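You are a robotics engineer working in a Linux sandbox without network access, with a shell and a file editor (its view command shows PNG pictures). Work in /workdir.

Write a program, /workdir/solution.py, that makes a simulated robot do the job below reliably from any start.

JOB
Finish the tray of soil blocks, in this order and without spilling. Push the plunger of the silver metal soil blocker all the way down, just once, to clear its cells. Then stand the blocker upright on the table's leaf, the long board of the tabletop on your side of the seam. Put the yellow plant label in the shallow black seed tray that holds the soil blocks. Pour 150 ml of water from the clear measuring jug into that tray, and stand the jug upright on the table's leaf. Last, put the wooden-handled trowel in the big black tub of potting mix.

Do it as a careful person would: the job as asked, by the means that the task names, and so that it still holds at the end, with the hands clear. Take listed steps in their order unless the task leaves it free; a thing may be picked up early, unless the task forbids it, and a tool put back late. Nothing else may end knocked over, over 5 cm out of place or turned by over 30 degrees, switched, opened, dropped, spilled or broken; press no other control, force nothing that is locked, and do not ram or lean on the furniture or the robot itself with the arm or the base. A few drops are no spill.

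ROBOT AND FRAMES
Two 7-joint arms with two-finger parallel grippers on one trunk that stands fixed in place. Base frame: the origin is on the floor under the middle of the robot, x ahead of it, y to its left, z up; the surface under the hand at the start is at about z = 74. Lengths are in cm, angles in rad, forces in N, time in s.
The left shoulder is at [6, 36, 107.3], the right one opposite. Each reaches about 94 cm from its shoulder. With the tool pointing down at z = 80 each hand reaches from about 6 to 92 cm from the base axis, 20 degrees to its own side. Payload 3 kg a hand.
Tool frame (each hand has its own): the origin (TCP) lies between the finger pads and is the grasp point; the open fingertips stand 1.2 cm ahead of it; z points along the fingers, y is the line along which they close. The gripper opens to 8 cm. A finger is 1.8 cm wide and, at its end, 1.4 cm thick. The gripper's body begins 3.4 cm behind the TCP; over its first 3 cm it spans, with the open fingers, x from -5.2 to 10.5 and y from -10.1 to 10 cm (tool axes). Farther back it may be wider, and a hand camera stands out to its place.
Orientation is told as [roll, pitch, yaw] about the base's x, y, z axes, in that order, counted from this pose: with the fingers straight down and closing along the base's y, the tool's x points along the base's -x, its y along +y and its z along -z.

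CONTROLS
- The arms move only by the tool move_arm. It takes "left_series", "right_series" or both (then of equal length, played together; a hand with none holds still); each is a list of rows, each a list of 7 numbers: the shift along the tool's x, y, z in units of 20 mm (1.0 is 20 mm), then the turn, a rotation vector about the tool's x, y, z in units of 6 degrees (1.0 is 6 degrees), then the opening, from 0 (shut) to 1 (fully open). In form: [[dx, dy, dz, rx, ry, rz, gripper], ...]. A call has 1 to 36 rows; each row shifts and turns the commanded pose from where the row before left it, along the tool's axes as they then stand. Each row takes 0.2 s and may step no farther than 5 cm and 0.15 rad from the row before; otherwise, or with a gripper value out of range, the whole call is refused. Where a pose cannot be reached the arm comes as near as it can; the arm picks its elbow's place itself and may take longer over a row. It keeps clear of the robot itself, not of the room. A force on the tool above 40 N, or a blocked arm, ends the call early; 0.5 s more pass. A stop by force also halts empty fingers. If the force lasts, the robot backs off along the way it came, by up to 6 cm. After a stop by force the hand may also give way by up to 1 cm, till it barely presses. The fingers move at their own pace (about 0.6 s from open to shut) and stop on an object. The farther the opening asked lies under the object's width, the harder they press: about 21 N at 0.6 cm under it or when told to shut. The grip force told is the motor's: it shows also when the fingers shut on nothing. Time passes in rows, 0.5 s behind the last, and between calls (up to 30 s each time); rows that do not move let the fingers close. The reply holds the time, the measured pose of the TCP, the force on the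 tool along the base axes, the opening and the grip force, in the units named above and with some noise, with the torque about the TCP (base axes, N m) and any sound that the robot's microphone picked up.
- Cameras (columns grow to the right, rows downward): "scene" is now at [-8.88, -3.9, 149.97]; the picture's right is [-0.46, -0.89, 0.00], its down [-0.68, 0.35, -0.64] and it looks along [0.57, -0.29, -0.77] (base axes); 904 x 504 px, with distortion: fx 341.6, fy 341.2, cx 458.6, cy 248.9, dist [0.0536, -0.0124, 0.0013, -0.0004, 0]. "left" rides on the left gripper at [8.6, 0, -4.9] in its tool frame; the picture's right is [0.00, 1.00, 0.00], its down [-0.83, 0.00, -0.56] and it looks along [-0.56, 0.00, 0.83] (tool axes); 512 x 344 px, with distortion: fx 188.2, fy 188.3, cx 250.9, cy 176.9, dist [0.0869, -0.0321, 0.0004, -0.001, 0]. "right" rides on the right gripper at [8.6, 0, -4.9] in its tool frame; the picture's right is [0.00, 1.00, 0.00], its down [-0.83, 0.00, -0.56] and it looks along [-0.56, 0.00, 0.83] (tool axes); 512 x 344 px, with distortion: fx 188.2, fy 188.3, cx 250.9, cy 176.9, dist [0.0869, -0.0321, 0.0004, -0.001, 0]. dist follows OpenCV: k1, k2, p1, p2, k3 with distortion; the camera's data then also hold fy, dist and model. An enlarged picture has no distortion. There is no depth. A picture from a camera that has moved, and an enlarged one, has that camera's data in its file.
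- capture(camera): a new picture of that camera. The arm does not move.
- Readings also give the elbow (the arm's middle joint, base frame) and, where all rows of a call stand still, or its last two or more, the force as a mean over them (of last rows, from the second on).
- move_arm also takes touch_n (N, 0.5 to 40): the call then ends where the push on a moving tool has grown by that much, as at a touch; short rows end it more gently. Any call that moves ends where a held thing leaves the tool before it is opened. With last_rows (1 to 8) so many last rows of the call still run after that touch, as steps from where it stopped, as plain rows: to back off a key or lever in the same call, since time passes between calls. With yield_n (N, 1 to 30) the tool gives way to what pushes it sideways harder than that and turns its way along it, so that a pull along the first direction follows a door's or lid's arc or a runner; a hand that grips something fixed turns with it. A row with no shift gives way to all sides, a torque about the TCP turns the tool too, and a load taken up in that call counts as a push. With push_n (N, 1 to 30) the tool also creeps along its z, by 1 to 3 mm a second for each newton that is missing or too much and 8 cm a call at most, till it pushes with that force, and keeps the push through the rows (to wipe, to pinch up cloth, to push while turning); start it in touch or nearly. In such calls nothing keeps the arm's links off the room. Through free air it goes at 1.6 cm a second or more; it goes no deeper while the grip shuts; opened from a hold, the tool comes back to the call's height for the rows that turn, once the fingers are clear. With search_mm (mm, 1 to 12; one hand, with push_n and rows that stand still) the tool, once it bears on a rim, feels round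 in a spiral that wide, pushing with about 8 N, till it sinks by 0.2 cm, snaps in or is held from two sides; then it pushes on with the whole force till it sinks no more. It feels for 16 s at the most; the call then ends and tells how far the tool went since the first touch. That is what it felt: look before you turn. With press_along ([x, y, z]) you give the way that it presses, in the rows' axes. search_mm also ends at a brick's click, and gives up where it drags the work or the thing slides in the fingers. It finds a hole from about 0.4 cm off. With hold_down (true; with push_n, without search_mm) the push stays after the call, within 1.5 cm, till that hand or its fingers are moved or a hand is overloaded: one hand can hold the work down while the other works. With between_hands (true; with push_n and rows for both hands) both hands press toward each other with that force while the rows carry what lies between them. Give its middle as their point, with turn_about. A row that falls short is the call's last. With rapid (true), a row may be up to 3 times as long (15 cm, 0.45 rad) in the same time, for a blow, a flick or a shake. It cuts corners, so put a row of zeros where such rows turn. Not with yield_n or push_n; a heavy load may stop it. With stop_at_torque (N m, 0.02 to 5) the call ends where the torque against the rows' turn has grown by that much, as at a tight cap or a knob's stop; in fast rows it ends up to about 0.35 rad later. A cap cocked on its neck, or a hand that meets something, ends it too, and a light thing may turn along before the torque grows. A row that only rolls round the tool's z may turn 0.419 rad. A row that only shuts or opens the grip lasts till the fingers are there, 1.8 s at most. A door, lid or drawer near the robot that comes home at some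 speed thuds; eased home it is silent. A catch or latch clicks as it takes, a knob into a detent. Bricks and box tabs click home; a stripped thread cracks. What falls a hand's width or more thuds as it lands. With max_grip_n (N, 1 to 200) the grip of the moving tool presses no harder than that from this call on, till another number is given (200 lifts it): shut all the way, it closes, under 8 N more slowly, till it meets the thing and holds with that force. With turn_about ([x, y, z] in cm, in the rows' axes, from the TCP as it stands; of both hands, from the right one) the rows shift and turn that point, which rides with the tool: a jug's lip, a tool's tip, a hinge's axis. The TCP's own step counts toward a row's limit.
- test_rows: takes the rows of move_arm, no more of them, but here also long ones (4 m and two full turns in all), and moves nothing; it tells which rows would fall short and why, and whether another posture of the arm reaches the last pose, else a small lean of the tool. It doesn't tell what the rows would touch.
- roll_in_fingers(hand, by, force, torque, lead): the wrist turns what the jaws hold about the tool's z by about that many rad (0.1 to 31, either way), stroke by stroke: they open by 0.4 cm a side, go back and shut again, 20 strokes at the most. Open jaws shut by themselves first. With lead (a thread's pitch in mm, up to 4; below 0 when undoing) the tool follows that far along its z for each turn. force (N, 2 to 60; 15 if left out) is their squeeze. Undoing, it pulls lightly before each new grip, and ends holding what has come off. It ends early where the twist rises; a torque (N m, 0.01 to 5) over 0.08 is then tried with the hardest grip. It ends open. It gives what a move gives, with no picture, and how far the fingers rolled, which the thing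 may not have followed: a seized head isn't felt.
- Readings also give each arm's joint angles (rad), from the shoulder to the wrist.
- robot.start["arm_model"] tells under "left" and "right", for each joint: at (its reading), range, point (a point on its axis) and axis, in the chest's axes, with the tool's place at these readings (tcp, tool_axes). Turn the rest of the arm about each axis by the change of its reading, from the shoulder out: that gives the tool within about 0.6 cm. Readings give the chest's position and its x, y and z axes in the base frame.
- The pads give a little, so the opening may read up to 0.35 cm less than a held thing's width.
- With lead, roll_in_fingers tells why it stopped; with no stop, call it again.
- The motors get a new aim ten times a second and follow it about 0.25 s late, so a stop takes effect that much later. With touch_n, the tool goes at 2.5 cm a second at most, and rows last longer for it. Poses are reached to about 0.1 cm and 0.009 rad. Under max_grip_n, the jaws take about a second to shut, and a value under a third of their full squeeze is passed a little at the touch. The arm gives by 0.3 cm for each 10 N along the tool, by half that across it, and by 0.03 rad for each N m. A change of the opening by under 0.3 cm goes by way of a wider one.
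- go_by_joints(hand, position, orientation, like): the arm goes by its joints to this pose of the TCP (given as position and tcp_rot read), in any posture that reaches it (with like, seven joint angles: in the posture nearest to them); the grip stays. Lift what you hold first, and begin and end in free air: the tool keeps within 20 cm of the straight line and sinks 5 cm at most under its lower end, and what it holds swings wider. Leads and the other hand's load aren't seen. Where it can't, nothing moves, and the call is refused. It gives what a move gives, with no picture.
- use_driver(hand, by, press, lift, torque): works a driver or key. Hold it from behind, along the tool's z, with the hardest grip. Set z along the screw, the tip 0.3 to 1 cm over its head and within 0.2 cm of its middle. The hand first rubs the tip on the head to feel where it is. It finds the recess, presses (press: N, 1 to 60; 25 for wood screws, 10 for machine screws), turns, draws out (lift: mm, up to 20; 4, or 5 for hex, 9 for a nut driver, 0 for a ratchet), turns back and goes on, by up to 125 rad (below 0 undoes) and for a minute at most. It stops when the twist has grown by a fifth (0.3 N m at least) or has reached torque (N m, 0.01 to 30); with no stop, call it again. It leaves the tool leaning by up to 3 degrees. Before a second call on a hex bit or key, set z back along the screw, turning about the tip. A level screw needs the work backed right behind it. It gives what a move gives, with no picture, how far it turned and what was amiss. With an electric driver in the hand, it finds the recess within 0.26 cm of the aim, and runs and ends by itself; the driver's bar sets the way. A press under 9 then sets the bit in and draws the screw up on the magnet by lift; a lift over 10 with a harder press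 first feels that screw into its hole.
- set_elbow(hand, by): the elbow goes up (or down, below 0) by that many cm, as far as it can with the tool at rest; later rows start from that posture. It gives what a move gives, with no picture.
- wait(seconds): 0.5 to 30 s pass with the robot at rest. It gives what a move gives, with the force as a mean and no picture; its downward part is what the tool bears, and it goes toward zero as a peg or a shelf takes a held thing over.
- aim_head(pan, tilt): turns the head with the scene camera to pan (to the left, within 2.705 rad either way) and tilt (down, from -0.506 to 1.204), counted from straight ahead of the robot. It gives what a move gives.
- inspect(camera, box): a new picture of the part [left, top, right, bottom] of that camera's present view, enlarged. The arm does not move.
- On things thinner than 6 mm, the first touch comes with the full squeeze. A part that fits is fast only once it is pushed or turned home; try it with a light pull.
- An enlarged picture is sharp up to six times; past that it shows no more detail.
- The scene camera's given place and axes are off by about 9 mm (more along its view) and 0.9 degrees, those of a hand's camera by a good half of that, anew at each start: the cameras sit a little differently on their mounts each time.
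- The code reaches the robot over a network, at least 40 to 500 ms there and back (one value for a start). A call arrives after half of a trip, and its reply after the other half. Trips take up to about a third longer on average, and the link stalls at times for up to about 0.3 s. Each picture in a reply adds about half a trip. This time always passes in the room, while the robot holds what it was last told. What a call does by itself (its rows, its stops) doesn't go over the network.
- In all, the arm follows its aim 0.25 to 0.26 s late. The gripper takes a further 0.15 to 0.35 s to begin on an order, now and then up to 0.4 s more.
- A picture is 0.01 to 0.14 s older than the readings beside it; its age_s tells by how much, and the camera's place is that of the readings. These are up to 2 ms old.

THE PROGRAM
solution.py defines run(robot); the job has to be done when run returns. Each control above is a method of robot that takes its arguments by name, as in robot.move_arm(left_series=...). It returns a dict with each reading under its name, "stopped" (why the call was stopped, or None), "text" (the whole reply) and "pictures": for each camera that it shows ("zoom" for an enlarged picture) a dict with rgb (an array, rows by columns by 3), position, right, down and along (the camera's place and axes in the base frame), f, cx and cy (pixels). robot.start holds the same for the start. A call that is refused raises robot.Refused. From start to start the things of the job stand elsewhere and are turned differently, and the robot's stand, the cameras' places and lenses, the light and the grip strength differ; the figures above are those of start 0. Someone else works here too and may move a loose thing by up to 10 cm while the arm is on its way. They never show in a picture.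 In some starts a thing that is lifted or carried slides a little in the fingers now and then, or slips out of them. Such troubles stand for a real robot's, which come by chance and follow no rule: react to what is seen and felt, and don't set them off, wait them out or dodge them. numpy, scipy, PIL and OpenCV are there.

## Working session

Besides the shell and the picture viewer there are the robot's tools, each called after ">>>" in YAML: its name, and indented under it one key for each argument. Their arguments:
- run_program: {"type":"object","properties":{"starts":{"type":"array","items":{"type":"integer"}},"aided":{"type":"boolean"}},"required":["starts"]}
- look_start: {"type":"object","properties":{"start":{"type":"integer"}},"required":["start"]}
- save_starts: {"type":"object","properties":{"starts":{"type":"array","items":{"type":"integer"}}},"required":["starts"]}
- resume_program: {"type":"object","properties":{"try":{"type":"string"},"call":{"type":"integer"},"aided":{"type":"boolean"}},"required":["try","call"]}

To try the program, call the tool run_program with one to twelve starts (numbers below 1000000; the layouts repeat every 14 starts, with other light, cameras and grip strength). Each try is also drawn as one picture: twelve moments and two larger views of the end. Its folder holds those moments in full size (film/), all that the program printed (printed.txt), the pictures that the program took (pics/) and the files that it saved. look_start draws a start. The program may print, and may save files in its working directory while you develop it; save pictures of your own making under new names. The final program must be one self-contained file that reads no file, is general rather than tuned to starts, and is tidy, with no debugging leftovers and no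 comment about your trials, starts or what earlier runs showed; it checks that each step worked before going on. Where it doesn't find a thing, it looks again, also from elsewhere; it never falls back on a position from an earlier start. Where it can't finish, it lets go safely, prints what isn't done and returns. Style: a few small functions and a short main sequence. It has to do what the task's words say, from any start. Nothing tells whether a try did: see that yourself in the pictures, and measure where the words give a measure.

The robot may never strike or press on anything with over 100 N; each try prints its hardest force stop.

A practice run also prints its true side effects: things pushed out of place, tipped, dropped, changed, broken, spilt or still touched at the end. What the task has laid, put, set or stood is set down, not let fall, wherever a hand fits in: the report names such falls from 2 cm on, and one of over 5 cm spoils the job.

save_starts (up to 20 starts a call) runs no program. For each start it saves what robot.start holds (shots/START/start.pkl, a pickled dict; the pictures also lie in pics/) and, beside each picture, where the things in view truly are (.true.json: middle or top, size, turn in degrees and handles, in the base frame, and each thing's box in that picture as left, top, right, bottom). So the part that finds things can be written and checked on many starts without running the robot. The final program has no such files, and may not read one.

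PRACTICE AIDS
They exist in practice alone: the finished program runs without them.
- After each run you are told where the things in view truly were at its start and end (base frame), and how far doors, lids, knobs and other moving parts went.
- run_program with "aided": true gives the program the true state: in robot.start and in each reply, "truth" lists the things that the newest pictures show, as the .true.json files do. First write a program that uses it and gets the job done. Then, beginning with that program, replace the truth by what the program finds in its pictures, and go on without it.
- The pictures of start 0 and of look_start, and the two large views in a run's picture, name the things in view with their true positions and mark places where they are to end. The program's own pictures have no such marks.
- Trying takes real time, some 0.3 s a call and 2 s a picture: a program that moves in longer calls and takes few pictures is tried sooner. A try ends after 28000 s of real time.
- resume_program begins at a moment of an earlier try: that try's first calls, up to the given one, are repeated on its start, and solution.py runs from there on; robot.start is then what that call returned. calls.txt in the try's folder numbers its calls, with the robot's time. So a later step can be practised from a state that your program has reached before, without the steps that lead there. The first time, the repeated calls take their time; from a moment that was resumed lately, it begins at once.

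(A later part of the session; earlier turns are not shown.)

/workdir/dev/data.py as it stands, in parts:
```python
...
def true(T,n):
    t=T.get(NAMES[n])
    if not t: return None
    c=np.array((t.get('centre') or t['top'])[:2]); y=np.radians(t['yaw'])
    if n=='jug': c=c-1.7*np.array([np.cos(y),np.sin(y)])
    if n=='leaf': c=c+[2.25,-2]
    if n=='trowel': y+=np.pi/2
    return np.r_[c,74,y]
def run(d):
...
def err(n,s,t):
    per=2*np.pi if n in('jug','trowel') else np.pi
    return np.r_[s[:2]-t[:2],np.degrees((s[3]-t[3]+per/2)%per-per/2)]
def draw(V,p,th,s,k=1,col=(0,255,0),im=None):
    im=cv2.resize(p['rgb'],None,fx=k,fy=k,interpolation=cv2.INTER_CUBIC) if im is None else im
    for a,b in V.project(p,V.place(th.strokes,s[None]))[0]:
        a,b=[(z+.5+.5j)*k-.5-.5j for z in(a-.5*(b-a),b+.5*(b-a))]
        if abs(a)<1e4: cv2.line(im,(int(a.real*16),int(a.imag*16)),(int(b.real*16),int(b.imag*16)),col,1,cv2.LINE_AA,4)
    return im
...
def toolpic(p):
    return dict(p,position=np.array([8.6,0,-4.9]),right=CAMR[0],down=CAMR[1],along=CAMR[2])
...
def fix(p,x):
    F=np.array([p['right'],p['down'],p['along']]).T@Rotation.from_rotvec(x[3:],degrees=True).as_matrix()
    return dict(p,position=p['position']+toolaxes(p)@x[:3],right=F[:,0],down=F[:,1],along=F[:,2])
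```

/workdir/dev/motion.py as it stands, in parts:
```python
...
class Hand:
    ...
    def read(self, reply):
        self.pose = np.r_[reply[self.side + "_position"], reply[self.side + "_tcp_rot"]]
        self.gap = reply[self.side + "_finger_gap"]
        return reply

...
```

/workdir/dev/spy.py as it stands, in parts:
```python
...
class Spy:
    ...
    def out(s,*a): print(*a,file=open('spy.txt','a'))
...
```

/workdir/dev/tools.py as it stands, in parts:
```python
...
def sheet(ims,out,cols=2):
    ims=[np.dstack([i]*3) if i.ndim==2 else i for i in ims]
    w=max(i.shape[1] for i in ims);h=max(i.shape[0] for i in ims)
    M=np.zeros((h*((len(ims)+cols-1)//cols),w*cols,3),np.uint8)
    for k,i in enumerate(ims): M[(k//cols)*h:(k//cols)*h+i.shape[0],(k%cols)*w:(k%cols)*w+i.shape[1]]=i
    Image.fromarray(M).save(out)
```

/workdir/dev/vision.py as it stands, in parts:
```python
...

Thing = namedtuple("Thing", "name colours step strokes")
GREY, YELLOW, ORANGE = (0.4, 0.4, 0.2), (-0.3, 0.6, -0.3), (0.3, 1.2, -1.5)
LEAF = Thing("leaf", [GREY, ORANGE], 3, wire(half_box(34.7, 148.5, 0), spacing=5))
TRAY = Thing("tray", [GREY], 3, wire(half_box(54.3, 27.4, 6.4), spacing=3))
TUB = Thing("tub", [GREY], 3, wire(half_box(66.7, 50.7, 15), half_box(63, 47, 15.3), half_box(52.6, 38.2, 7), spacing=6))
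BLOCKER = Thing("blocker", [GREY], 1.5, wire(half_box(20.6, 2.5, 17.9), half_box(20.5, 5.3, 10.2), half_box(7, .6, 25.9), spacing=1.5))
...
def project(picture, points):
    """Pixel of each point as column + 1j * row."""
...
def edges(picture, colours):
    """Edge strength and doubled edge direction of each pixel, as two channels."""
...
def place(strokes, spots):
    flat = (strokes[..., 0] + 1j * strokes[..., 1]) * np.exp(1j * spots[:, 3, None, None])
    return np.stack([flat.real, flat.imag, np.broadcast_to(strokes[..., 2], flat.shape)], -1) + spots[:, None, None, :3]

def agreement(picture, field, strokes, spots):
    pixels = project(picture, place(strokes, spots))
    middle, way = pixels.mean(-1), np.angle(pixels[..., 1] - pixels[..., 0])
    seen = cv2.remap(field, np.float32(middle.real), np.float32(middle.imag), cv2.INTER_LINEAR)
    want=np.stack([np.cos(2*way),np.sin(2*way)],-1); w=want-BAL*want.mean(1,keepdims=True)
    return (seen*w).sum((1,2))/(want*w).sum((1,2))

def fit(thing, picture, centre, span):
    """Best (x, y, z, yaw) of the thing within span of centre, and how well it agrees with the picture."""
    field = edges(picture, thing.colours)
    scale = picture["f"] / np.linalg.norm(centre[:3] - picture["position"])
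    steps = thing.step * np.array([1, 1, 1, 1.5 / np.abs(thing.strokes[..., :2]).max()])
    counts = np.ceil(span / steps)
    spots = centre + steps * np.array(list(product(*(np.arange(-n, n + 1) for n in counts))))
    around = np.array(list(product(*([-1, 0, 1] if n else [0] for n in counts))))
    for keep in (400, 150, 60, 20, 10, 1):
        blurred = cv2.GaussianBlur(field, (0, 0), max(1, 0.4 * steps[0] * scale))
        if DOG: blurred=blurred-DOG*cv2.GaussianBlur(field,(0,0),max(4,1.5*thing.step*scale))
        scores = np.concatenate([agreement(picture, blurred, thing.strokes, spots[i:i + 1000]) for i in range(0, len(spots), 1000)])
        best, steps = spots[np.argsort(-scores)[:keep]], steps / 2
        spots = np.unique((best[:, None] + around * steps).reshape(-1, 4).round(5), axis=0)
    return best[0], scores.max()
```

>>> run_program:
  starts: [42,43,44,45,46,47,48,49,50,51,52,53]
  aided: true

```text
start 42: the program ran to its end; ended at 9 s after 8 calls; force stops 0; side effects: none; picture: runs/014_start42/film.png
truly, at the start (base frame, cm): soil blocker plunger middle [69.4, 1.8, 85.1], slid to -0.0 (shut 0.0, open 5.3); soil blocker middle [69.3, 1.8, 83.2], turned -180.0 degrees; table leaf top [35.0, 20.0, 74.0], turned 180.0 degrees; plant label middle [27.6, 17.9, 74.1], turned -97.0 degrees; seed tray middle [81.3, 1.0, 77.2], turned 176.0 degrees; measuring jug middle [35.0, -6.6, 81.2], turned -108.0 degrees; garden trowel middle [33.1, -34.7, 74.6], turned -90.0 degrees; mixing tub middle [79.9, -34.5, 81.8], turned 178.0 degrees
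truly, at the end (base frame, cm): soil blocker plunger middle [69.4, 1.8, 85.1], slid to -0.0 (shut 0.0, open 5.3); soil blocker middle [69.3, 1.8, 83.2], turned -180.0 degrees; table leaf top [35.0, 20.0, 74.0], turned 180.0 degrees; plant label middle [27.6, 17.9, 74.1], turned -97.0 degrees; seed tray middle [81.3, 1.0, 77.2], turned 176.0 degrees; measuring jug middle [35.0, -6.6, 81.2], turned -108.0 degrees; garden trowel middle [33.1, -34.7, 74.6], turned -90.0 degrees; mixing tub middle [79.9, -34.5, 81.8], turned 178.0 degrees; seed packet middle [72.1, 26.2, 74.1], turned -4.0 degrees
truly, parts that move: soil blocker plunger slides from 0 (shut) to 53 (open) mm: -0 at the start, -0 to -0 on the way, -0 at the end

start 43: the program ran to its end; ended at 10 s after 8 calls; force stops 0; side effects: none; picture: runs/014_start43/film.png
truly, at the start (base frame, cm): soil blocker plunger middle [74.4, 6.8, 85.1], slid to -0.0 (shut 0.0, open 5.3); soil blocker middle [74.3, 6.8, 83.2], turned -180.0 degrees; table leaf top [40.0, 25.0, 74.0], turned -180.0 degrees; plant label middle [43.2, 42.0, 74.1], turned 59.0 degrees; seed tray middle [86.3, 6.0, 77.2], turned 176.0 degrees; measuring jug middle [32.9, -16.0, 81.2], turned 171.0 degrees; garden trowel middle [38.1, -29.7, 74.6], turned -90.0 degrees; mixing tub middle [84.9, -29.5, 81.8], turned 178.0 degrees
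truly, at the end (base frame, cm): soil blocker plunger middle [74.4, 6.8, 85.1], slid to -0.0 (shut 0.0, open 5.3); soil blocker middle [74.3, 6.8, 83.2], turned -180.0 degrees; table leaf top [40.0, 25.0, 74.0], turned -180.0 degrees; plant label middle [43.2, 42.0, 74.1], turned 59.0 degrees; seed tray middle [86.3, 6.0, 77.2], turned 176.0 degrees; measuring jug middle [32.9, -16.0, 81.2], turned 171.0 degrees; garden trowel middle [38.1, -29.7, 74.6], turned -90.0 degrees; mixing tub middle [84.9, -29.5, 81.8], turned 178.0 degrees
truly, parts that move: soil blocker plunger slides from 0 (shut) to 53 (open) mm: -0 at the start, -0 to -0 on the way, -0 at the end

start 44: the program ran to its end; ended at 8 s after 8 calls; force stops 0; side effects: none; picture: runs/014_start44/film.png
truly, at the start (base frame, cm): soil blocker plunger middle [74.4, 11.8, 85.1], slid to -0.0 (shut 0.0, open 5.3); soil blocker middle [74.3, 11.8, 83.2], turned -180.0 degrees; table leaf top [40.0, 30.0, 74.0], turned 180.0 degrees; plant label middle [42.5, 42.6, 74.1], turned -55.0 degrees; seed tray middle [86.3, 11.0, 77.2], turned 176.0 degrees; measuring jug middle [33.1, -7.5, 81.2], turned 0.0 degrees; garden trowel middle [38.1, -24.7, 74.6], turned -90.0 degrees; mixing tub middle [84.9, -24.5, 81.8], turned 178.0 degrees
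truly, at the end (base frame, cm): soil blocker plunger middle [74.4, 11.8, 85.1], slid to -0.0 (shut 0.0, open 5.3); soil blocker middle [74.3, 11.8, 83.2], turned -180.0 degrees; table leaf top [40.0, 30.0, 74.0], turned 180.0 degrees; plant label middle [42.5, 42.6, 74.1], turned -55.0 degrees; seed tray middle [86.3, 11.0, 77.2], turned 176.0 degrees; measuring jug middle [33.1, -7.5, 81.2], turned 0.0 degrees; garden trowel middle [38.1, -24.7, 74.6], turned -90.0 degrees; mixing tub middle [84.9, -24.5, 81.8], turned 178.0 degrees
truly, parts that move: soil blocker plunger slides from 0 (shut) to 53 (open) mm: -0 at the start, -0 to -0 on the way, -0 at the end

start 45: the program ran to its end; ended at 9 s after 8 calls; force stops 0; side effects: none; picture: runs/014_start45/film.png
truly, at the start (base frame, cm): soil blocker plunger middle [69.4, 11.8, 85.1], slid to -0.0 (shut 0.0, open 5.3); soil blocker middle [69.3, 11.8, 83.2], turned -180.0 degrees; table leaf top [35.0, 30.0, 74.0], turned 180.0 degrees; plant label middle [31.2, 12.2, 74.1], turned -89.0 degrees; seed tray middle [81.3, 11.0, 77.2], turned 176.0 degrees; measuring jug middle [28.9, -9.2, 81.2], turned -40.0 degrees; garden trowel middle [33.1, -24.7, 74.6], turned -90.0 degrees; mixing tub middle [79.9, -24.5, 81.8], turned 178.0 degrees
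truly, at the end (base frame, cm): soil blocker plunger middle [69.4, 11.8, 85.1], slid to -0.0 (shut 0.0, open 5.3); soil blocker middle [69.3, 11.8, 83.2], turned -180.0 degrees; table leaf top [35.0, 30.0, 74.0], turned 180.0 degrees; plant label middle [31.2, 12.2, 74.1], turned -89.0 degrees; seed tray middle [81.3, 11.0, 77.2], turned 176.0 degrees; measuring jug middle [28.9, -9.2, 81.2], turned -40.0 degrees; garden trowel middle [33.1, -24.7, 74.6], turned -90.0 degrees; mixing tub middle [79.9, -24.5, 81.8], turned 178.0 degrees
truly, parts that move: soil blocker plunger slides from 0 (shut) to 53 (open) mm: -0 at the start, -0 to -0 on the way, -0 at the end

start 46: the program ran to its end; ended at 8 s after 8 calls; force stops 0; side effects: none; picture: runs/014_start46/film.png
truly, at the start (base frame, cm): soil blocker plunger middle [69.4, 11.8, 85.1], slid to -0.0 (shut 0.0, open 5.3); soil blocker middle [69.3, 11.8, 83.2], turned -180.0 degrees; table leaf top [35.0, 30.0, 74.0], turned 180.0 degrees; plant label middle [39.9, 41.8, 74.1], turned 127.0 degrees; seed tray middle [81.3, 11.0, 77.2], turned 176.0 degrees; measuring jug middle [32.5, 14.4, 81.2], turned 21.0 degrees; garden trowel middle [33.1, -24.7, 74.6], turned -90.0 degrees; mixing tub middle [79.9, -24.5, 81.8], turned 178.0 degrees
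truly, at the end (base frame, cm): soil blocker plunger middle [69.4, 11.8, 85.1], slid to -0.0 (shut 0.0, open 5.3); soil blocker middle [69.3, 11.8, 83.2], turned -180.0 degrees; table leaf top [35.0, 30.0, 74.0], turned 180.0 degrees; plant label middle [39.9, 41.8, 74.1], turned 127.0 degrees; seed tray middle [81.3, 11.0, 77.2], turned 176.0 degrees; measuring jug middle [32.5, 14.4, 81.2], turned 21.0 degrees; garden trowel middle [33.1, -24.7, 74.6], turned -90.0 degrees; mixing tub middle [79.9, -24.5, 81.8], turned 178.0 degrees
truly, parts that move: soil blocker plunger slides from 0 (shut) to 53 (open) mm: -0 at the start, -0 to -0 on the way, -0 at the end

start 47: the program ran to its end; ended at 11 s after 8 calls; force stops 0; side effects: none; picture: runs/014_start47/film.png
truly, at the start (base frame, cm): soil blocker plunger middle [74.4, 6.8, 85.1], slid to -0.0 (shut 0.0, open 5.3); soil blocker middle [74.3, 6.8, 83.2], turned -180.0 degrees; table leaf top [40.0, 25.0, 74.0], turned 180.0 degrees; plant label middle [37.6, 27.0, 74.1], turned 118.0 degrees; seed tray middle [86.3, 6.0, 77.2], turned 176.0 degrees; measuring jug middle [33.0, 1.7, 81.2], turned 143.0 degrees; garden trowel middle [38.1, -29.7, 74.6], turned -90.0 degrees; mixing tub middle [84.9, -29.5, 81.8], turned 178.0 degrees
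truly, at the end (base frame, cm): soil blocker plunger middle [74.4, 6.8, 85.1], slid to -0.0 (shut 0.0, open 5.3); soil blocker middle [74.3, 6.8, 83.2], turned -180.0 degrees; table leaf top [40.0, 25.0, 74.0], turned 180.0 degrees; plant label middle [37.6, 27.0, 74.1], turned 118.0 degrees; seed tray middle [86.3, 6.0, 77.2], turned 176.0 degrees; measuring jug middle [33.0, 1.7, 81.2], turned 143.0 degrees; garden trowel middle [38.1, -29.7, 74.6], turned -90.0 degrees; mixing tub middle [84.9, -29.5, 81.8], turned 178.0 degrees
truly, parts that move: soil blocker plunger slides from 0 (shut) to 53 (open) mm: -0 at the start, -0 to -0 on the way, -0 at the end

start 48: the program ran to its end; ended at 7 s after 8 calls; force stops 0; side effects: none; picture: runs/014_start48/film.png
truly, at the start (base frame, cm): soil blocker plunger middle [74.4, 11.8, 85.1], slid to -0.0 (shut 0.0, open 5.3); soil blocker middle [74.3, 11.8, 83.2], turned -180.0 degrees; table leaf top [40.0, 30.0, 74.0], turned 180.0 degrees; plant label middle [35.2, 43.9, 74.1], turned -9.0 degrees; seed tray middle [86.3, 11.0, 77.2], turned 176.0 degrees; measuring jug middle [36.0, 1.4, 81.2], turned 68.0 degrees; garden trowel middle [38.1, -24.7, 74.6], turned -90.0 degrees; mixing tub middle [84.9, -24.5, 81.8], turned 178.0 degrees
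truly, at the end (base frame, cm): soil blocker plunger middle [74.4, 11.8, 85.1], slid to -0.0 (shut 0.0, open 5.3); soil blocker middle [74.3, 11.8, 83.2], turned -180.0 degrees; table leaf top [40.0, 30.0, 74.0], turned 180.0 degrees; plant label middle [35.2, 43.9, 74.1], turned -9.0 degrees; seed tray middle [86.3, 11.0, 77.2], turned 176.0 degrees; measuring jug middle [36.0, 1.4, 81.2], turned 68.0 degrees; garden trowel middle [38.1, -24.7, 74.6], turned -90.0 degrees; mixing tub middle [84.9, -24.5, 81.8], turned 178.0 degrees
truly, parts that move: soil blocker plunger slides from 0 (shut) to 53 (open) mm: -0 at the start, -0 to -0 on the way, -0 at the end

start 49: the program ran to its end; ended at 6 s after 8 calls; force stops 0; side effects: none; picture: runs/014_start49/film.png
truly, at the start (base frame, cm): soil blocker plunger middle [69.4, 11.8, 85.1], slid to -0.0 (shut 0.0, open 5.3); soil blocker middle [69.3, 11.8, 83.2], turned -180.0 degrees; table leaf top [35.0, 30.0, 74.0], turned 180.0 degrees; plant label middle [48.1, 33.3, 74.1], turned 174.0 degrees; seed tray middle [81.3, 11.0, 77.2], turned 176.0 degrees; measuring jug middle [29.2, -9.2, 81.2], turned -10.0 degrees; garden trowel middle [33.1, -24.7, 74.6], turned -90.0 degrees; mixing tub middle [79.9, -24.5, 81.8], turned 178.0 degrees
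truly, at the end (base frame, cm): soil blocker plunger middle [69.4, 11.8, 85.1], slid to -0.0 (shut 0.0, open 5.3); soil blocker middle [69.3, 11.8, 83.2], turned -180.0 degrees; table leaf top [35.0, 30.0, 74.0], turned 180.0 degrees; plant label middle [48.1, 33.3, 74.1], turned 174.0 degrees; seed tray middle [81.3, 11.0, 77.2], turned 176.0 degrees; measuring jug middle [29.2, -9.2, 81.2], turned -10.0 degrees; garden trowel middle [33.1, -24.7, 74.6], turned -90.0 degrees; mixing tub middle [79.9, -24.5, 81.8], turned 178.0 degrees
truly, parts that move: soil blocker plunger slides from 0 (shut) to 53 (open) mm: -0 at the start, -0 to -0 on the way, -0 at the end

start 50: the program ran to its end; ended at 9 s after 8 calls; force stops 0; side effects: none; picture: runs/014_start50/film.png
truly, at the start (base frame, cm): soil blocker plunger middle [69.4, 6.8, 85.1], slid to -0.0 (shut 0.0, open 5.3); soil blocker middle [69.3, 6.8, 83.2], turned -180.0 degrees; table leaf top [35.0, 25.0, 74.0], turned 180.0 degrees; plant label middle [36.8, 38.7, 74.1], turned -80.0 degrees; seed tray middle [81.3, 6.0, 77.2], turned 176.0 degrees; measuring jug middle [28.8, -15.7, 81.2], turned 98.0 degrees; garden trowel middle [33.1, -29.7, 74.6], turned -90.0 degrees; mixing tub middle [79.9, -29.5, 81.8], turned 178.0 degrees
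truly, at the end (base frame, cm): soil blocker plunger middle [69.4, 6.8, 85.1], slid to -0.0 (shut 0.0, open 5.3); soil blocker middle [69.3, 6.8, 83.2], turned -180.0 degrees; table leaf top [35.0, 25.0, 74.0], turned 180.0 degrees; plant label middle [36.8, 38.7, 74.1], turned -80.0 degrees; seed tray middle [81.3, 6.0, 77.2], turned 176.0 degrees; measuring jug middle [28.8, -15.7, 81.2], turned 98.0 degrees; garden trowel middle [33.1, -29.7, 74.6], turned -90.0 degrees; mixing tub middle [79.9, -29.5, 81.8], turned 178.0 degrees; seed packet middle [72.1, 31.2, 74.1], turned -4.0 degrees
truly, parts that move: soil blocker plunger slides from 0 (shut) to 53 (open) mm: -0 at the start, -0 to -0 on the way, -0 at the end

start 51: the program ran to its end; ended at 7 s after 8 calls; force stops 0; side effects: none; picture: runs/014_start51/film.png
truly, at the start (base frame, cm): soil blocker plunger middle [69.4, 11.8, 85.1], slid to -0.0 (shut 0.0, open 5.3); soil blocker middle [69.3, 11.8, 83.2], turned -180.0 degrees; table leaf top [35.0, 30.0, 74.0], turned 180.0 degrees; plant label middle [42.2, 26.1, 74.1], turned -116.0 degrees; seed tray middle [81.3, 11.0, 77.2], turned 176.0 degrees; measuring jug middle [32.4, -8.9, 81.2], turned -59.0 degrees; garden trowel middle [33.1, -24.7, 74.6], turned -90.0 degrees; mixing tub middle [79.9, -24.5, 81.8], turned 178.0 degrees
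truly, at the end (base frame, cm): soil blocker plunger middle [69.4, 11.8, 85.1], slid to -0.0 (shut 0.0, open 5.3); soil blocker middle [69.3, 11.8, 83.2], turned -180.0 degrees; table leaf top [35.0, 30.0, 74.0], turned 180.0 degrees; plant label middle [42.2, 26.1, 74.1], turned -116.0 degrees; seed tray middle [81.3, 11.0, 77.2], turned 176.0 degrees; measuring jug middle [32.4, -8.9, 81.2], turned -59.0 degrees; garden trowel middle [33.1, -24.7, 74.6], turned -90.0 degrees; mixing tub middle [79.9, -24.5, 81.8], turned 178.0 degrees
truly, parts that move: soil blocker plunger slides from 0 (shut) to 53 (open) mm: -0 at the start, -0 to -0 on the way, -0 at the end

start 52: the program ran to its end; ended at 7 s after 8 calls; force stops 0; side effects: none; picture: runs/014_start52/film.png
truly, at the start (base frame, cm): soil blocker plunger middle [69.4, 16.8, 85.1], slid to -0.0 (shut 0.0, open 5.3); soil blocker middle [69.3, 16.8, 83.2], turned -180.0 degrees; table leaf top [35.0, 35.0, 74.0], turned 180.0 degrees; plant label middle [36.5, 47.3, 74.1], turned -179.0 degrees; seed tray middle [81.3, 16.0, 77.2], turned 176.0 degrees; measuring jug middle [27.6, 7.2, 81.2], turned -103.0 degrees; garden trowel middle [33.1, -19.7, 74.6], turned -90.0 degrees; mixing tub middle [79.9, -19.5, 81.8], turned 178.0 degrees
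truly, at the end (base frame, cm): soil blocker plunger middle [69.4, 16.8, 85.1], slid to -0.0 (shut 0.0, open 5.3); soil blocker middle [69.3, 16.8, 83.2], turned -180.0 degrees; table leaf top [35.0, 35.0, 74.0], turned 180.0 degrees; plant label middle [36.5, 47.3, 74.1], turned -179.0 degrees; seed tray middle [81.3, 16.0, 77.2], turned 176.0 degrees; measuring jug middle [27.6, 7.2, 81.2], turned -103.0 degrees; garden trowel middle [33.1, -19.7, 74.6], turned -90.0 degrees; mixing tub middle [79.9, -19.5, 81.8], turned 178.0 degrees
truly, parts that move: soil blocker plunger slides from 0 (shut) to 53 (open) mm: -0 at the start, -0 to -0 on the way, -0 at the end

start 53: the program ran to its end; ended at 8 s after 8 calls; force stops 0; side effects: none; picture: runs/014_start53/film.png
truly, at the start (base frame, cm): soil blocker plunger middle [69.4, 21.8, 85.1], slid to -0.0 (shut 0.0, open 5.3); soil blocker middle [69.3, 21.8, 83.2], turned -180.0 degrees; table leaf top [35.0, 40.0, 74.0], turned 180.0 degrees; plant label middle [22.7, 23.3, 74.1], turned 72.0 degrees; seed tray middle [81.3, 21.0, 77.2], turned 176.0 degrees; measuring jug middle [26.5, 1.2, 81.2], turned 121.0 degrees; garden trowel middle [33.1, -14.7, 74.6], turned -90.0 degrees; mixing tub middle [79.9, -14.5, 81.8], turned 178.0 degrees
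truly, at the end (base frame, cm): soil blocker plunger middle [69.4, 21.8, 85.1], slid to -0.0 (shut 0.0, open 5.3); soil blocker middle [69.3, 21.8, 83.2], turned -180.0 degrees; table leaf top [35.0, 40.0, 74.0], turned 180.0 degrees; plant label middle [22.7, 23.3, 74.1], turned 72.0 degrees; seed tray middle [81.3, 21.0, 77.2], turned 176.0 degrees; measuring jug middle [26.5, 1.2, 81.2], turned 121.0 degrees; garden trowel middle [33.1, -14.7, 74.6], turned -90.0 degrees; mixing tub middle [79.9, -14.5, 81.8], turned 178.0 degrees
truly, parts that move: soil blocker plunger slides from 0 (shut) to 53 (open) mm: -0 at the start, -0 to -0 on the way, -0 at the end
```

```bash
cd /workdir; python3 - <<'E'
s=open('dev/vision.py').read()
i=s.index('def fit(')
s=s[:i]+'''def rate(picture, field, thing, spots, blur):
    scale = picture["f"] / abs(picture["position"][2] - spots[0,2]) if thing.name!='fingers' else 20
    blurred = cv2.GaussianBlur(field, (0, 0), max(1, BL * blur * scale))
    if DOG: blurred=blurred-DOG*cv2.GaussianBlur(field,(0,0),max(DS,4*BL*blur*scale))
    return np.concatenate([agreement(picture, blurred, thing.strokes, spots[i:i + 1000]) for i in range(0, len(spots), 1000)])
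BL=.35; DS=8; KEEP=(400, 150, 60, 20, 10, 1)
def fit(thing, pictures, centre, span):
    """Best (x, y, z, yaw) of the thing within span of centre, and how well it agrees with the picture."""
    fields = [edges(picture, thing.colours) for picture in pictures]
    steps = thing.step * np.array([1, 1, 1, 1.5 / np.abs(thing.strokes[..., :2]).max()])
    counts = np.ceil(span / steps)
    spots = centre + steps * np.array(list(product(*(np.arange(-n, n + 1) for n in counts))))
    around = np.array(list(product(*([-1, 0, 1] if n else [0] for n in counts))))
    for keep in KEEP:
        each = np.array([rate(picture, field, thing, spots, steps[0]) for picture, field in zip(pictures, fields)])
        scores = each.sum(0)
        best, steps = spots[np.argsort(-scores)[:keep]], steps / 2
        spots = np.unique((best[:, None] + around * steps).reshape(-1, 4).round(5), axis=0)
    return best[0], scores.max()
'''
open('dev/vision.py','w').write(s)
E
cat > dev/t3.py <<'E'
from data import *
import vision as V,time,sys
cv2.setNumThreads(1)
np.set_printoptions(precision=2,suppress=True,linewidth=200)
def calibrated(d):
    P=list(run(d)); C={}
    for p in P:
        if p['cam']=='scene': yield p; continue
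        if p['cam'] not in C: C[p['cam']]=V.fit(V.FINGERS,[toolpic(p)],np.zeros(4),np.array([1.8,1.8,1.8,0]))[0]
        yield fix(p,np.r_[-C[p['cam']][:3],0,0,0])
A=V.agreement
def margin(th,ps,centre=np.array([58,10,74,0.]),span=(40,62)):
    p=ps[-1]
    t=true(p['T'],th.name); per=2*np.pi if th.name in('jug','trowel') else np.pi
    sp=np.array([*span,0,np.pi if th.name in('jug','trowel','label') else np.pi/2])
    V.agreement=A
    s,q=V.fit(th,ps,centre,sp); e=err(th.name,s,t); ok=np.linalg.norm(e[:2])<4 and abs(e[2])<15
    if not ok:
        s0,q0=max((V.fit(th,ps,t+[0,0,0,k],np.array([1,1,0,.03])) for k in ([0,np.pi] if th.name=='label' else [0])),key=lambda x:x[1])
        IM.append((q0-q-1,[draw(V,p,th,s,col=(255,0,0),im=draw(V,p,th,s0)) for p in ps])); return q0,q,ok,e
    def B(pic,f,st,spots):
        near=(np.linalg.norm(spots[:,:2]-t[:2],axis=1)<8)&(abs((spots[:,3]-t[3]+per/2)%per-per/2)<(9 if th.name=='jug' else .5))
        return A(pic,f,st,spots)-near
    V.agreement=B; s2,r=V.fit(th,ps,centre,sp); V.agreement=A; IM.append((q-r,[draw(V,p,th,s2,col=(255,0,0),im=draw(V,p,th,s)) for p in ps]))
    return q,r,ok,e
if __name__=='__main__':
  k=int(os.environ.get('K',0)); OUT=[]
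  for cfg in sys.argv[2:]:
    exec(cfg,V.__dict__); print(cfg)
    P=[list(calibrated(d))[k:k+2] for d in sorted(glob.glob('runs/014_*'))]
    for n in sys.argv[1].split(','):
        IM=[]; t0=time.time(); th=getattr(V,n.upper()); R=[margin(th,p) for p in P]
        q=np.array([r[:2] for r in R]); E=np.array([r[3] for r in R if r[2]] or [[9,9,9]])
        print('  %-8s ok %d true %.2f..%.2f false %.2f..%.2f minmargin %.2f'%(n,sum(r[2] for r in R),q[:,0].min(),q[:,0].max(),q[:,1].min(),q[:,1].max(),(q[:,0]-q[:,1]).min()),'bias',E.mean(0),'max',abs(E).max(0),'%.1fs'%((time.time()-t0)/24),flush=True)
        IM.sort(key=lambda x:x[0]); OUT+=IM[0][1]+IM[1][1]
  sheet(OUT[-16:],'v/t3_%s.png'%sys.argv[1][:4],4)
E
export OMP_NUM_THREADS=1; (python3 dev/t3.py leaf,tray,tub,blocker 'EPS=3;DOG=.5;BAL=.5;NORM=2' > v/o1 &  python3 dev/t3.py label,trowel,jug 'EPS=3;DOG=.5;BAL=.5;NORM=2' > v/o2; wait); cat v/o1 v/o2
```

```text
EPS=3;DOG=.5;BAL=.5;NORM=2
  leaf     ok 12 true 0.56..0.84 false 0.48..0.72 minmargin 0.02 bias [-0.2   0.29 -0.22] max [0.56 0.94 0.65] 2.2s
  tray     ok 2 true 0.37..0.54 false 0.48..0.59 minmargin -0.16 bias [-0.42 -1.38  2.66] max [0.42 2.34 4.  ] 0.5s
  tub      ok 10 true 0.25..0.34 false 0.22..0.31 minmargin -0.03 bias [-0.05 -0.39 -0.32] max [0.28 0.94 0.9 ] 1.5s
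  blocker  ok 11 true 0.33..1.00 false 0.43..0.52 minmargin -0.16 bias [-0.17 -0.04 -0.04] max [0.52 0.36 1.56] 2.1s
EPS=3;DOG=.5;BAL=.5;NORM=2
  label    ok 12 true 0.70..1.29 false 0.28..0.46 minmargin 0.27 bias [-0.01 -0.11 -0.46] max [0.89 0.88 2.76] 0.8s
  trowel   ok 12 true 0.53..0.79 false 0.46..0.56 minmargin 0.01 bias [-0.57 -0.31  0.66] max [0.91 0.86 2.16] 2.0s
  jug      ok 11 true 0.54..0.84 false 0.35..0.56 minmargin -0.02 bias [-0.25 -0.1  -0.87] max [ 0.68  0.67 13.09] 5.4s
```

View /workdir/v/t3_leaf.png

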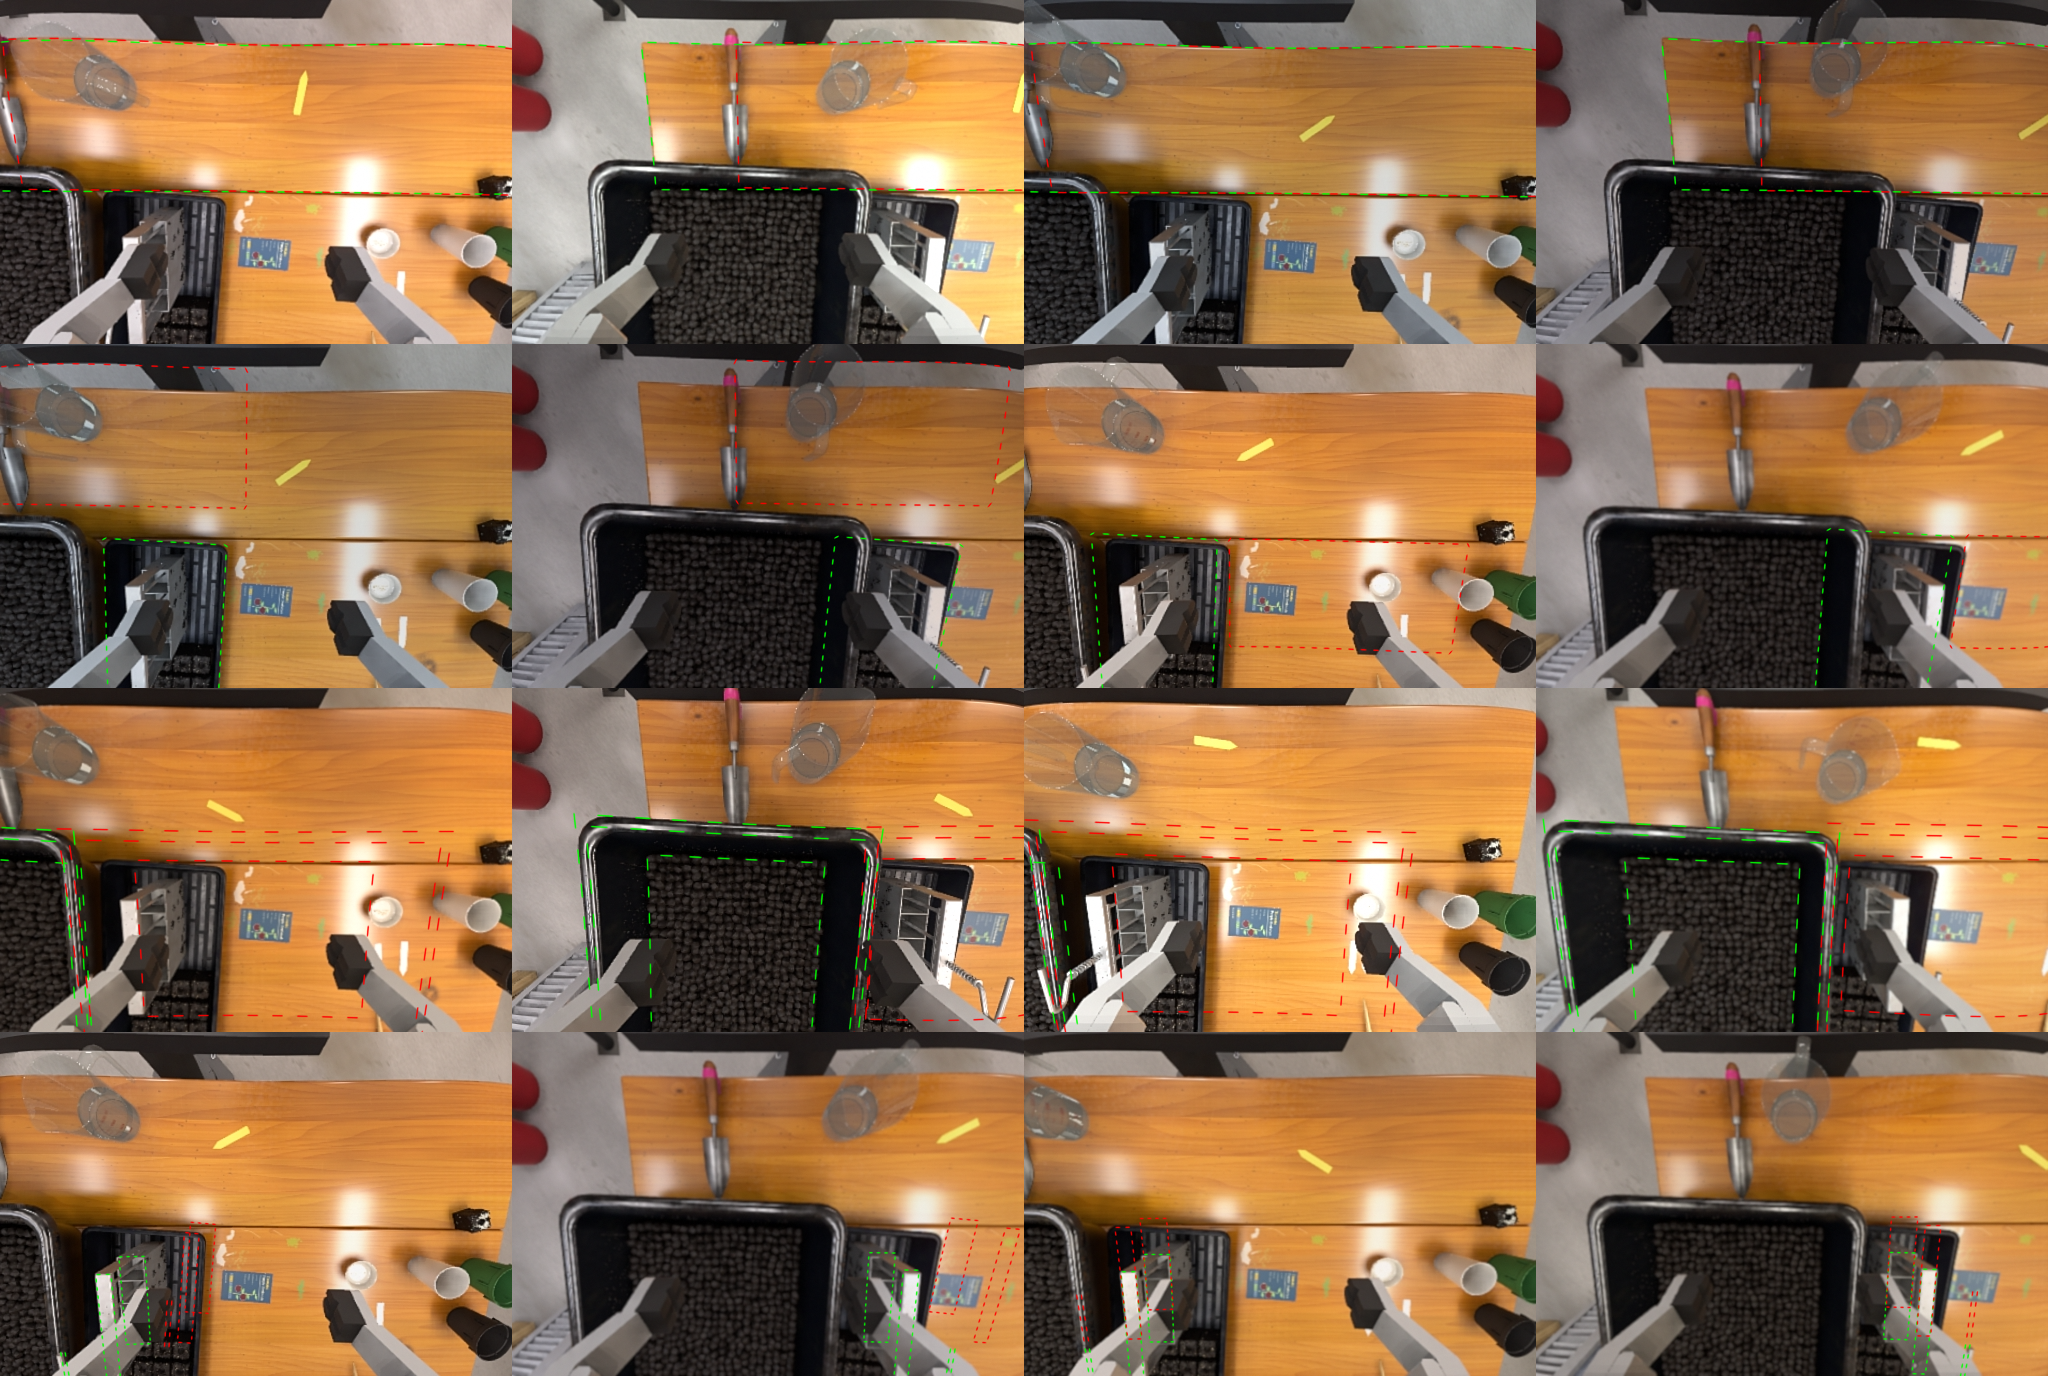

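```bash
cd /workdir; python3 - <<'E'
s=open('dev/vision.py').read()
s=s.replace('''Thing = namedtuple("Thing", "name colours step strokes")''','''Thing = namedtuple("Thing", "name colours step strokes shade", defaults=[None])''')
s=s.replace("spacing=5))","spacing=5), ((5,40,80),(25,255,255)))").replace("spacing=3))","spacing=3), ((0,0,0),(180,255,90)))").replace("spacing=6))","spacing=6), ((0,0,0),(180,255,90)))")
s=s.replace('''    return np.concatenate([agreement(picture, blurred, thing.strokes, spots[i:i + 1000]) for i in range(0, len(spots), 1000)])''','''    out=np.concatenate([agreement(picture, blurred, thing.strokes, spots[i:i + 1000]) for i in range(0, len(spots), 1000)])
    if thing.shade:
        mask=cv2.inRange(cv2.cvtColor(picture['rgb'],cv2.COLOR_RGB2HSV),*thing.shade)
        for i in range(0,len(spots),1000):
            px=project(picture,place(thing.strokes[:,:1]*[.85,.85,1],spots[i:i+1000]))[...,0]
            out[i:i+1000]*=(cv2.remap(mask,np.float32(px.real),np.float32(px.imag),cv2.INTER_LINEAR).mean(1)/255)**PW
    return out
PW=1''')
s=s.replace('''abs(picture["position"][2] - spots[0,2]) if''','''np.linalg.norm(picture["position"] - np.median(spots[:,:3],0)) if''')
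open('dev/vision.py','w').write(s)
s=open('dev/t3.py').read()
s=s.replace("P=[list(calibrated(d))[k:k+2] for d in sorted(glob.glob('runs/014_*'))]","P=[[next(run(d))] for d in RUNS+sorted(glob.glob('runs/010_*'))]")
s=s.replace("    p=ps[-1]\n","    p=ps[-1]\n    if th.name=='blocker': centre=true(p['T'],'tray')*[1,1,1,0]; span=(22,12)\n    if th.name in ('jug','trowel','label'): centre=true(p['T'],'leaf')*[1,1,1,0]; span=(22,72)\n")
s=s.replace("sheet(OUT[-16:],'v/t3_%s.png'%sys.argv[1][:4],4)","sheet([o[40:,150:] for o in OUT[-8:]],'v/t3_%s.png'%sys.argv[1][:4],2)").replace("/24)","/36)")
open('dev/t3.py','w').write(s)
E
export OMP_NUM_THREADS=1; (python3 dev/t3.py leaf,tray,tub,blocker 'EPS=3;DOG=.5;BAL=.5;NORM=2' 'EPS=2;DOG=1;BAL=.5;NORM=2' > v/o1 &  python3 dev/t3.py label,trowel,jug 'EPS=3;DOG=.5;BAL=.5;NORM=2' 'EPS=2;DOG=1;BAL=.5;NORM=2' > v/o2; wait); cat v/o1 v/o2
```

```text
EPS=3;DOG=.5;BAL=.5;NORM=2
  leaf     ok 18 true 0.25..0.44 false 0.20..0.31 minmargin 0.03 bias [-0.27 -0.07 -0.26] max [3.16 2.72 1.84] 1.4s
  tray     ok 15 true 0.42..0.61 false 0.33..0.56 minmargin -0.01 bias [ 0.09 -0.71 -0.35] max [2.8  2.28 1.34] 0.6s
  tub      ok 18 true 0.26..0.43 false 0.20..0.27 minmargin 0.05 bias [ 0.72 -0.46 -0.28] max [3.69 3.03 2.11] 1.1s
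  blocker  ok 18 true 0.36..0.60 false 0.34..0.45 minmargin 0.00 bias [-0.17 -0.36 -0.02] max [3.61 1.83 1.96] 0.3s
EPS=2;DOG=1;BAL=.5;NORM=2
  leaf     ok 18 true 0.18..0.33 false 0.16..0.22 minmargin 0.02 bias [-0.34 -0.06 -0.12] max [3.25 2.81 0.98] 1.4s
  tray     ok 14 true 0.34..0.52 false 0.29..0.44 minmargin -0.01 bias [ 0.03 -0.81 -0.39] max [2.71 2.28 1.34] 0.5s
  tub      ok 17 true 0.17..0.34 false 0.15..0.21 minmargin -0.00 bias [ 0.97 -0.46 -0.25] max [3.69 3.03 2.24] 1.0s
  blocker  ok 17 true 0.29..0.54 false 0.28..0.38 minmargin -0.03 bias [-0.23 -0.4  -0.07] max [3.61 1.83 1.96] 0.3s
EPS=3;DOG=.5;BAL=.5;NORM=2
  label    ok 18 true 0.58..0.77 false 0.24..0.27 minmargin 0.32 bias [ 0.01 -0.57  0.15] max [3.17 2.48 1.47] 0.3s
  trowel   ok 17 true 0.55..0.66 false 0.31..0.36 minmargin 0.19 bias [ 0.83 -0.83  1.1 ] max [3.15 2.86 2.16] 0.7s
  jug      ok 17 true 0.47..0.60 false 0.22..0.48 minmargin -0.01 bias [ 0.28 -0.46 -0.78] max [ 2.88  2.29 14.1 ] 1.9s
EPS=2;DOG=1;BAL=.5;NORM=2
  label    ok 18 true 0.60..0.76 false 0.24..0.27 minmargin 0.33 bias [ 0.01 -0.57  0.15] max [3.17 2.48 1.47] 0.3s
  trowel   ok 18 true 0.50..0.60 false 0.28..0.33 minmargin 0.17 bias [ 0.76 -0.81  1.14] max [3.15 2.86 2.16] 0.7s
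  jug      ok 18 true 0.43..0.57 false 0.19..0.24 minmargin 0.21 bias [ 0.34 -0.47 -0.66] max [ 2.88  2.24 14.51] 1.9s
```

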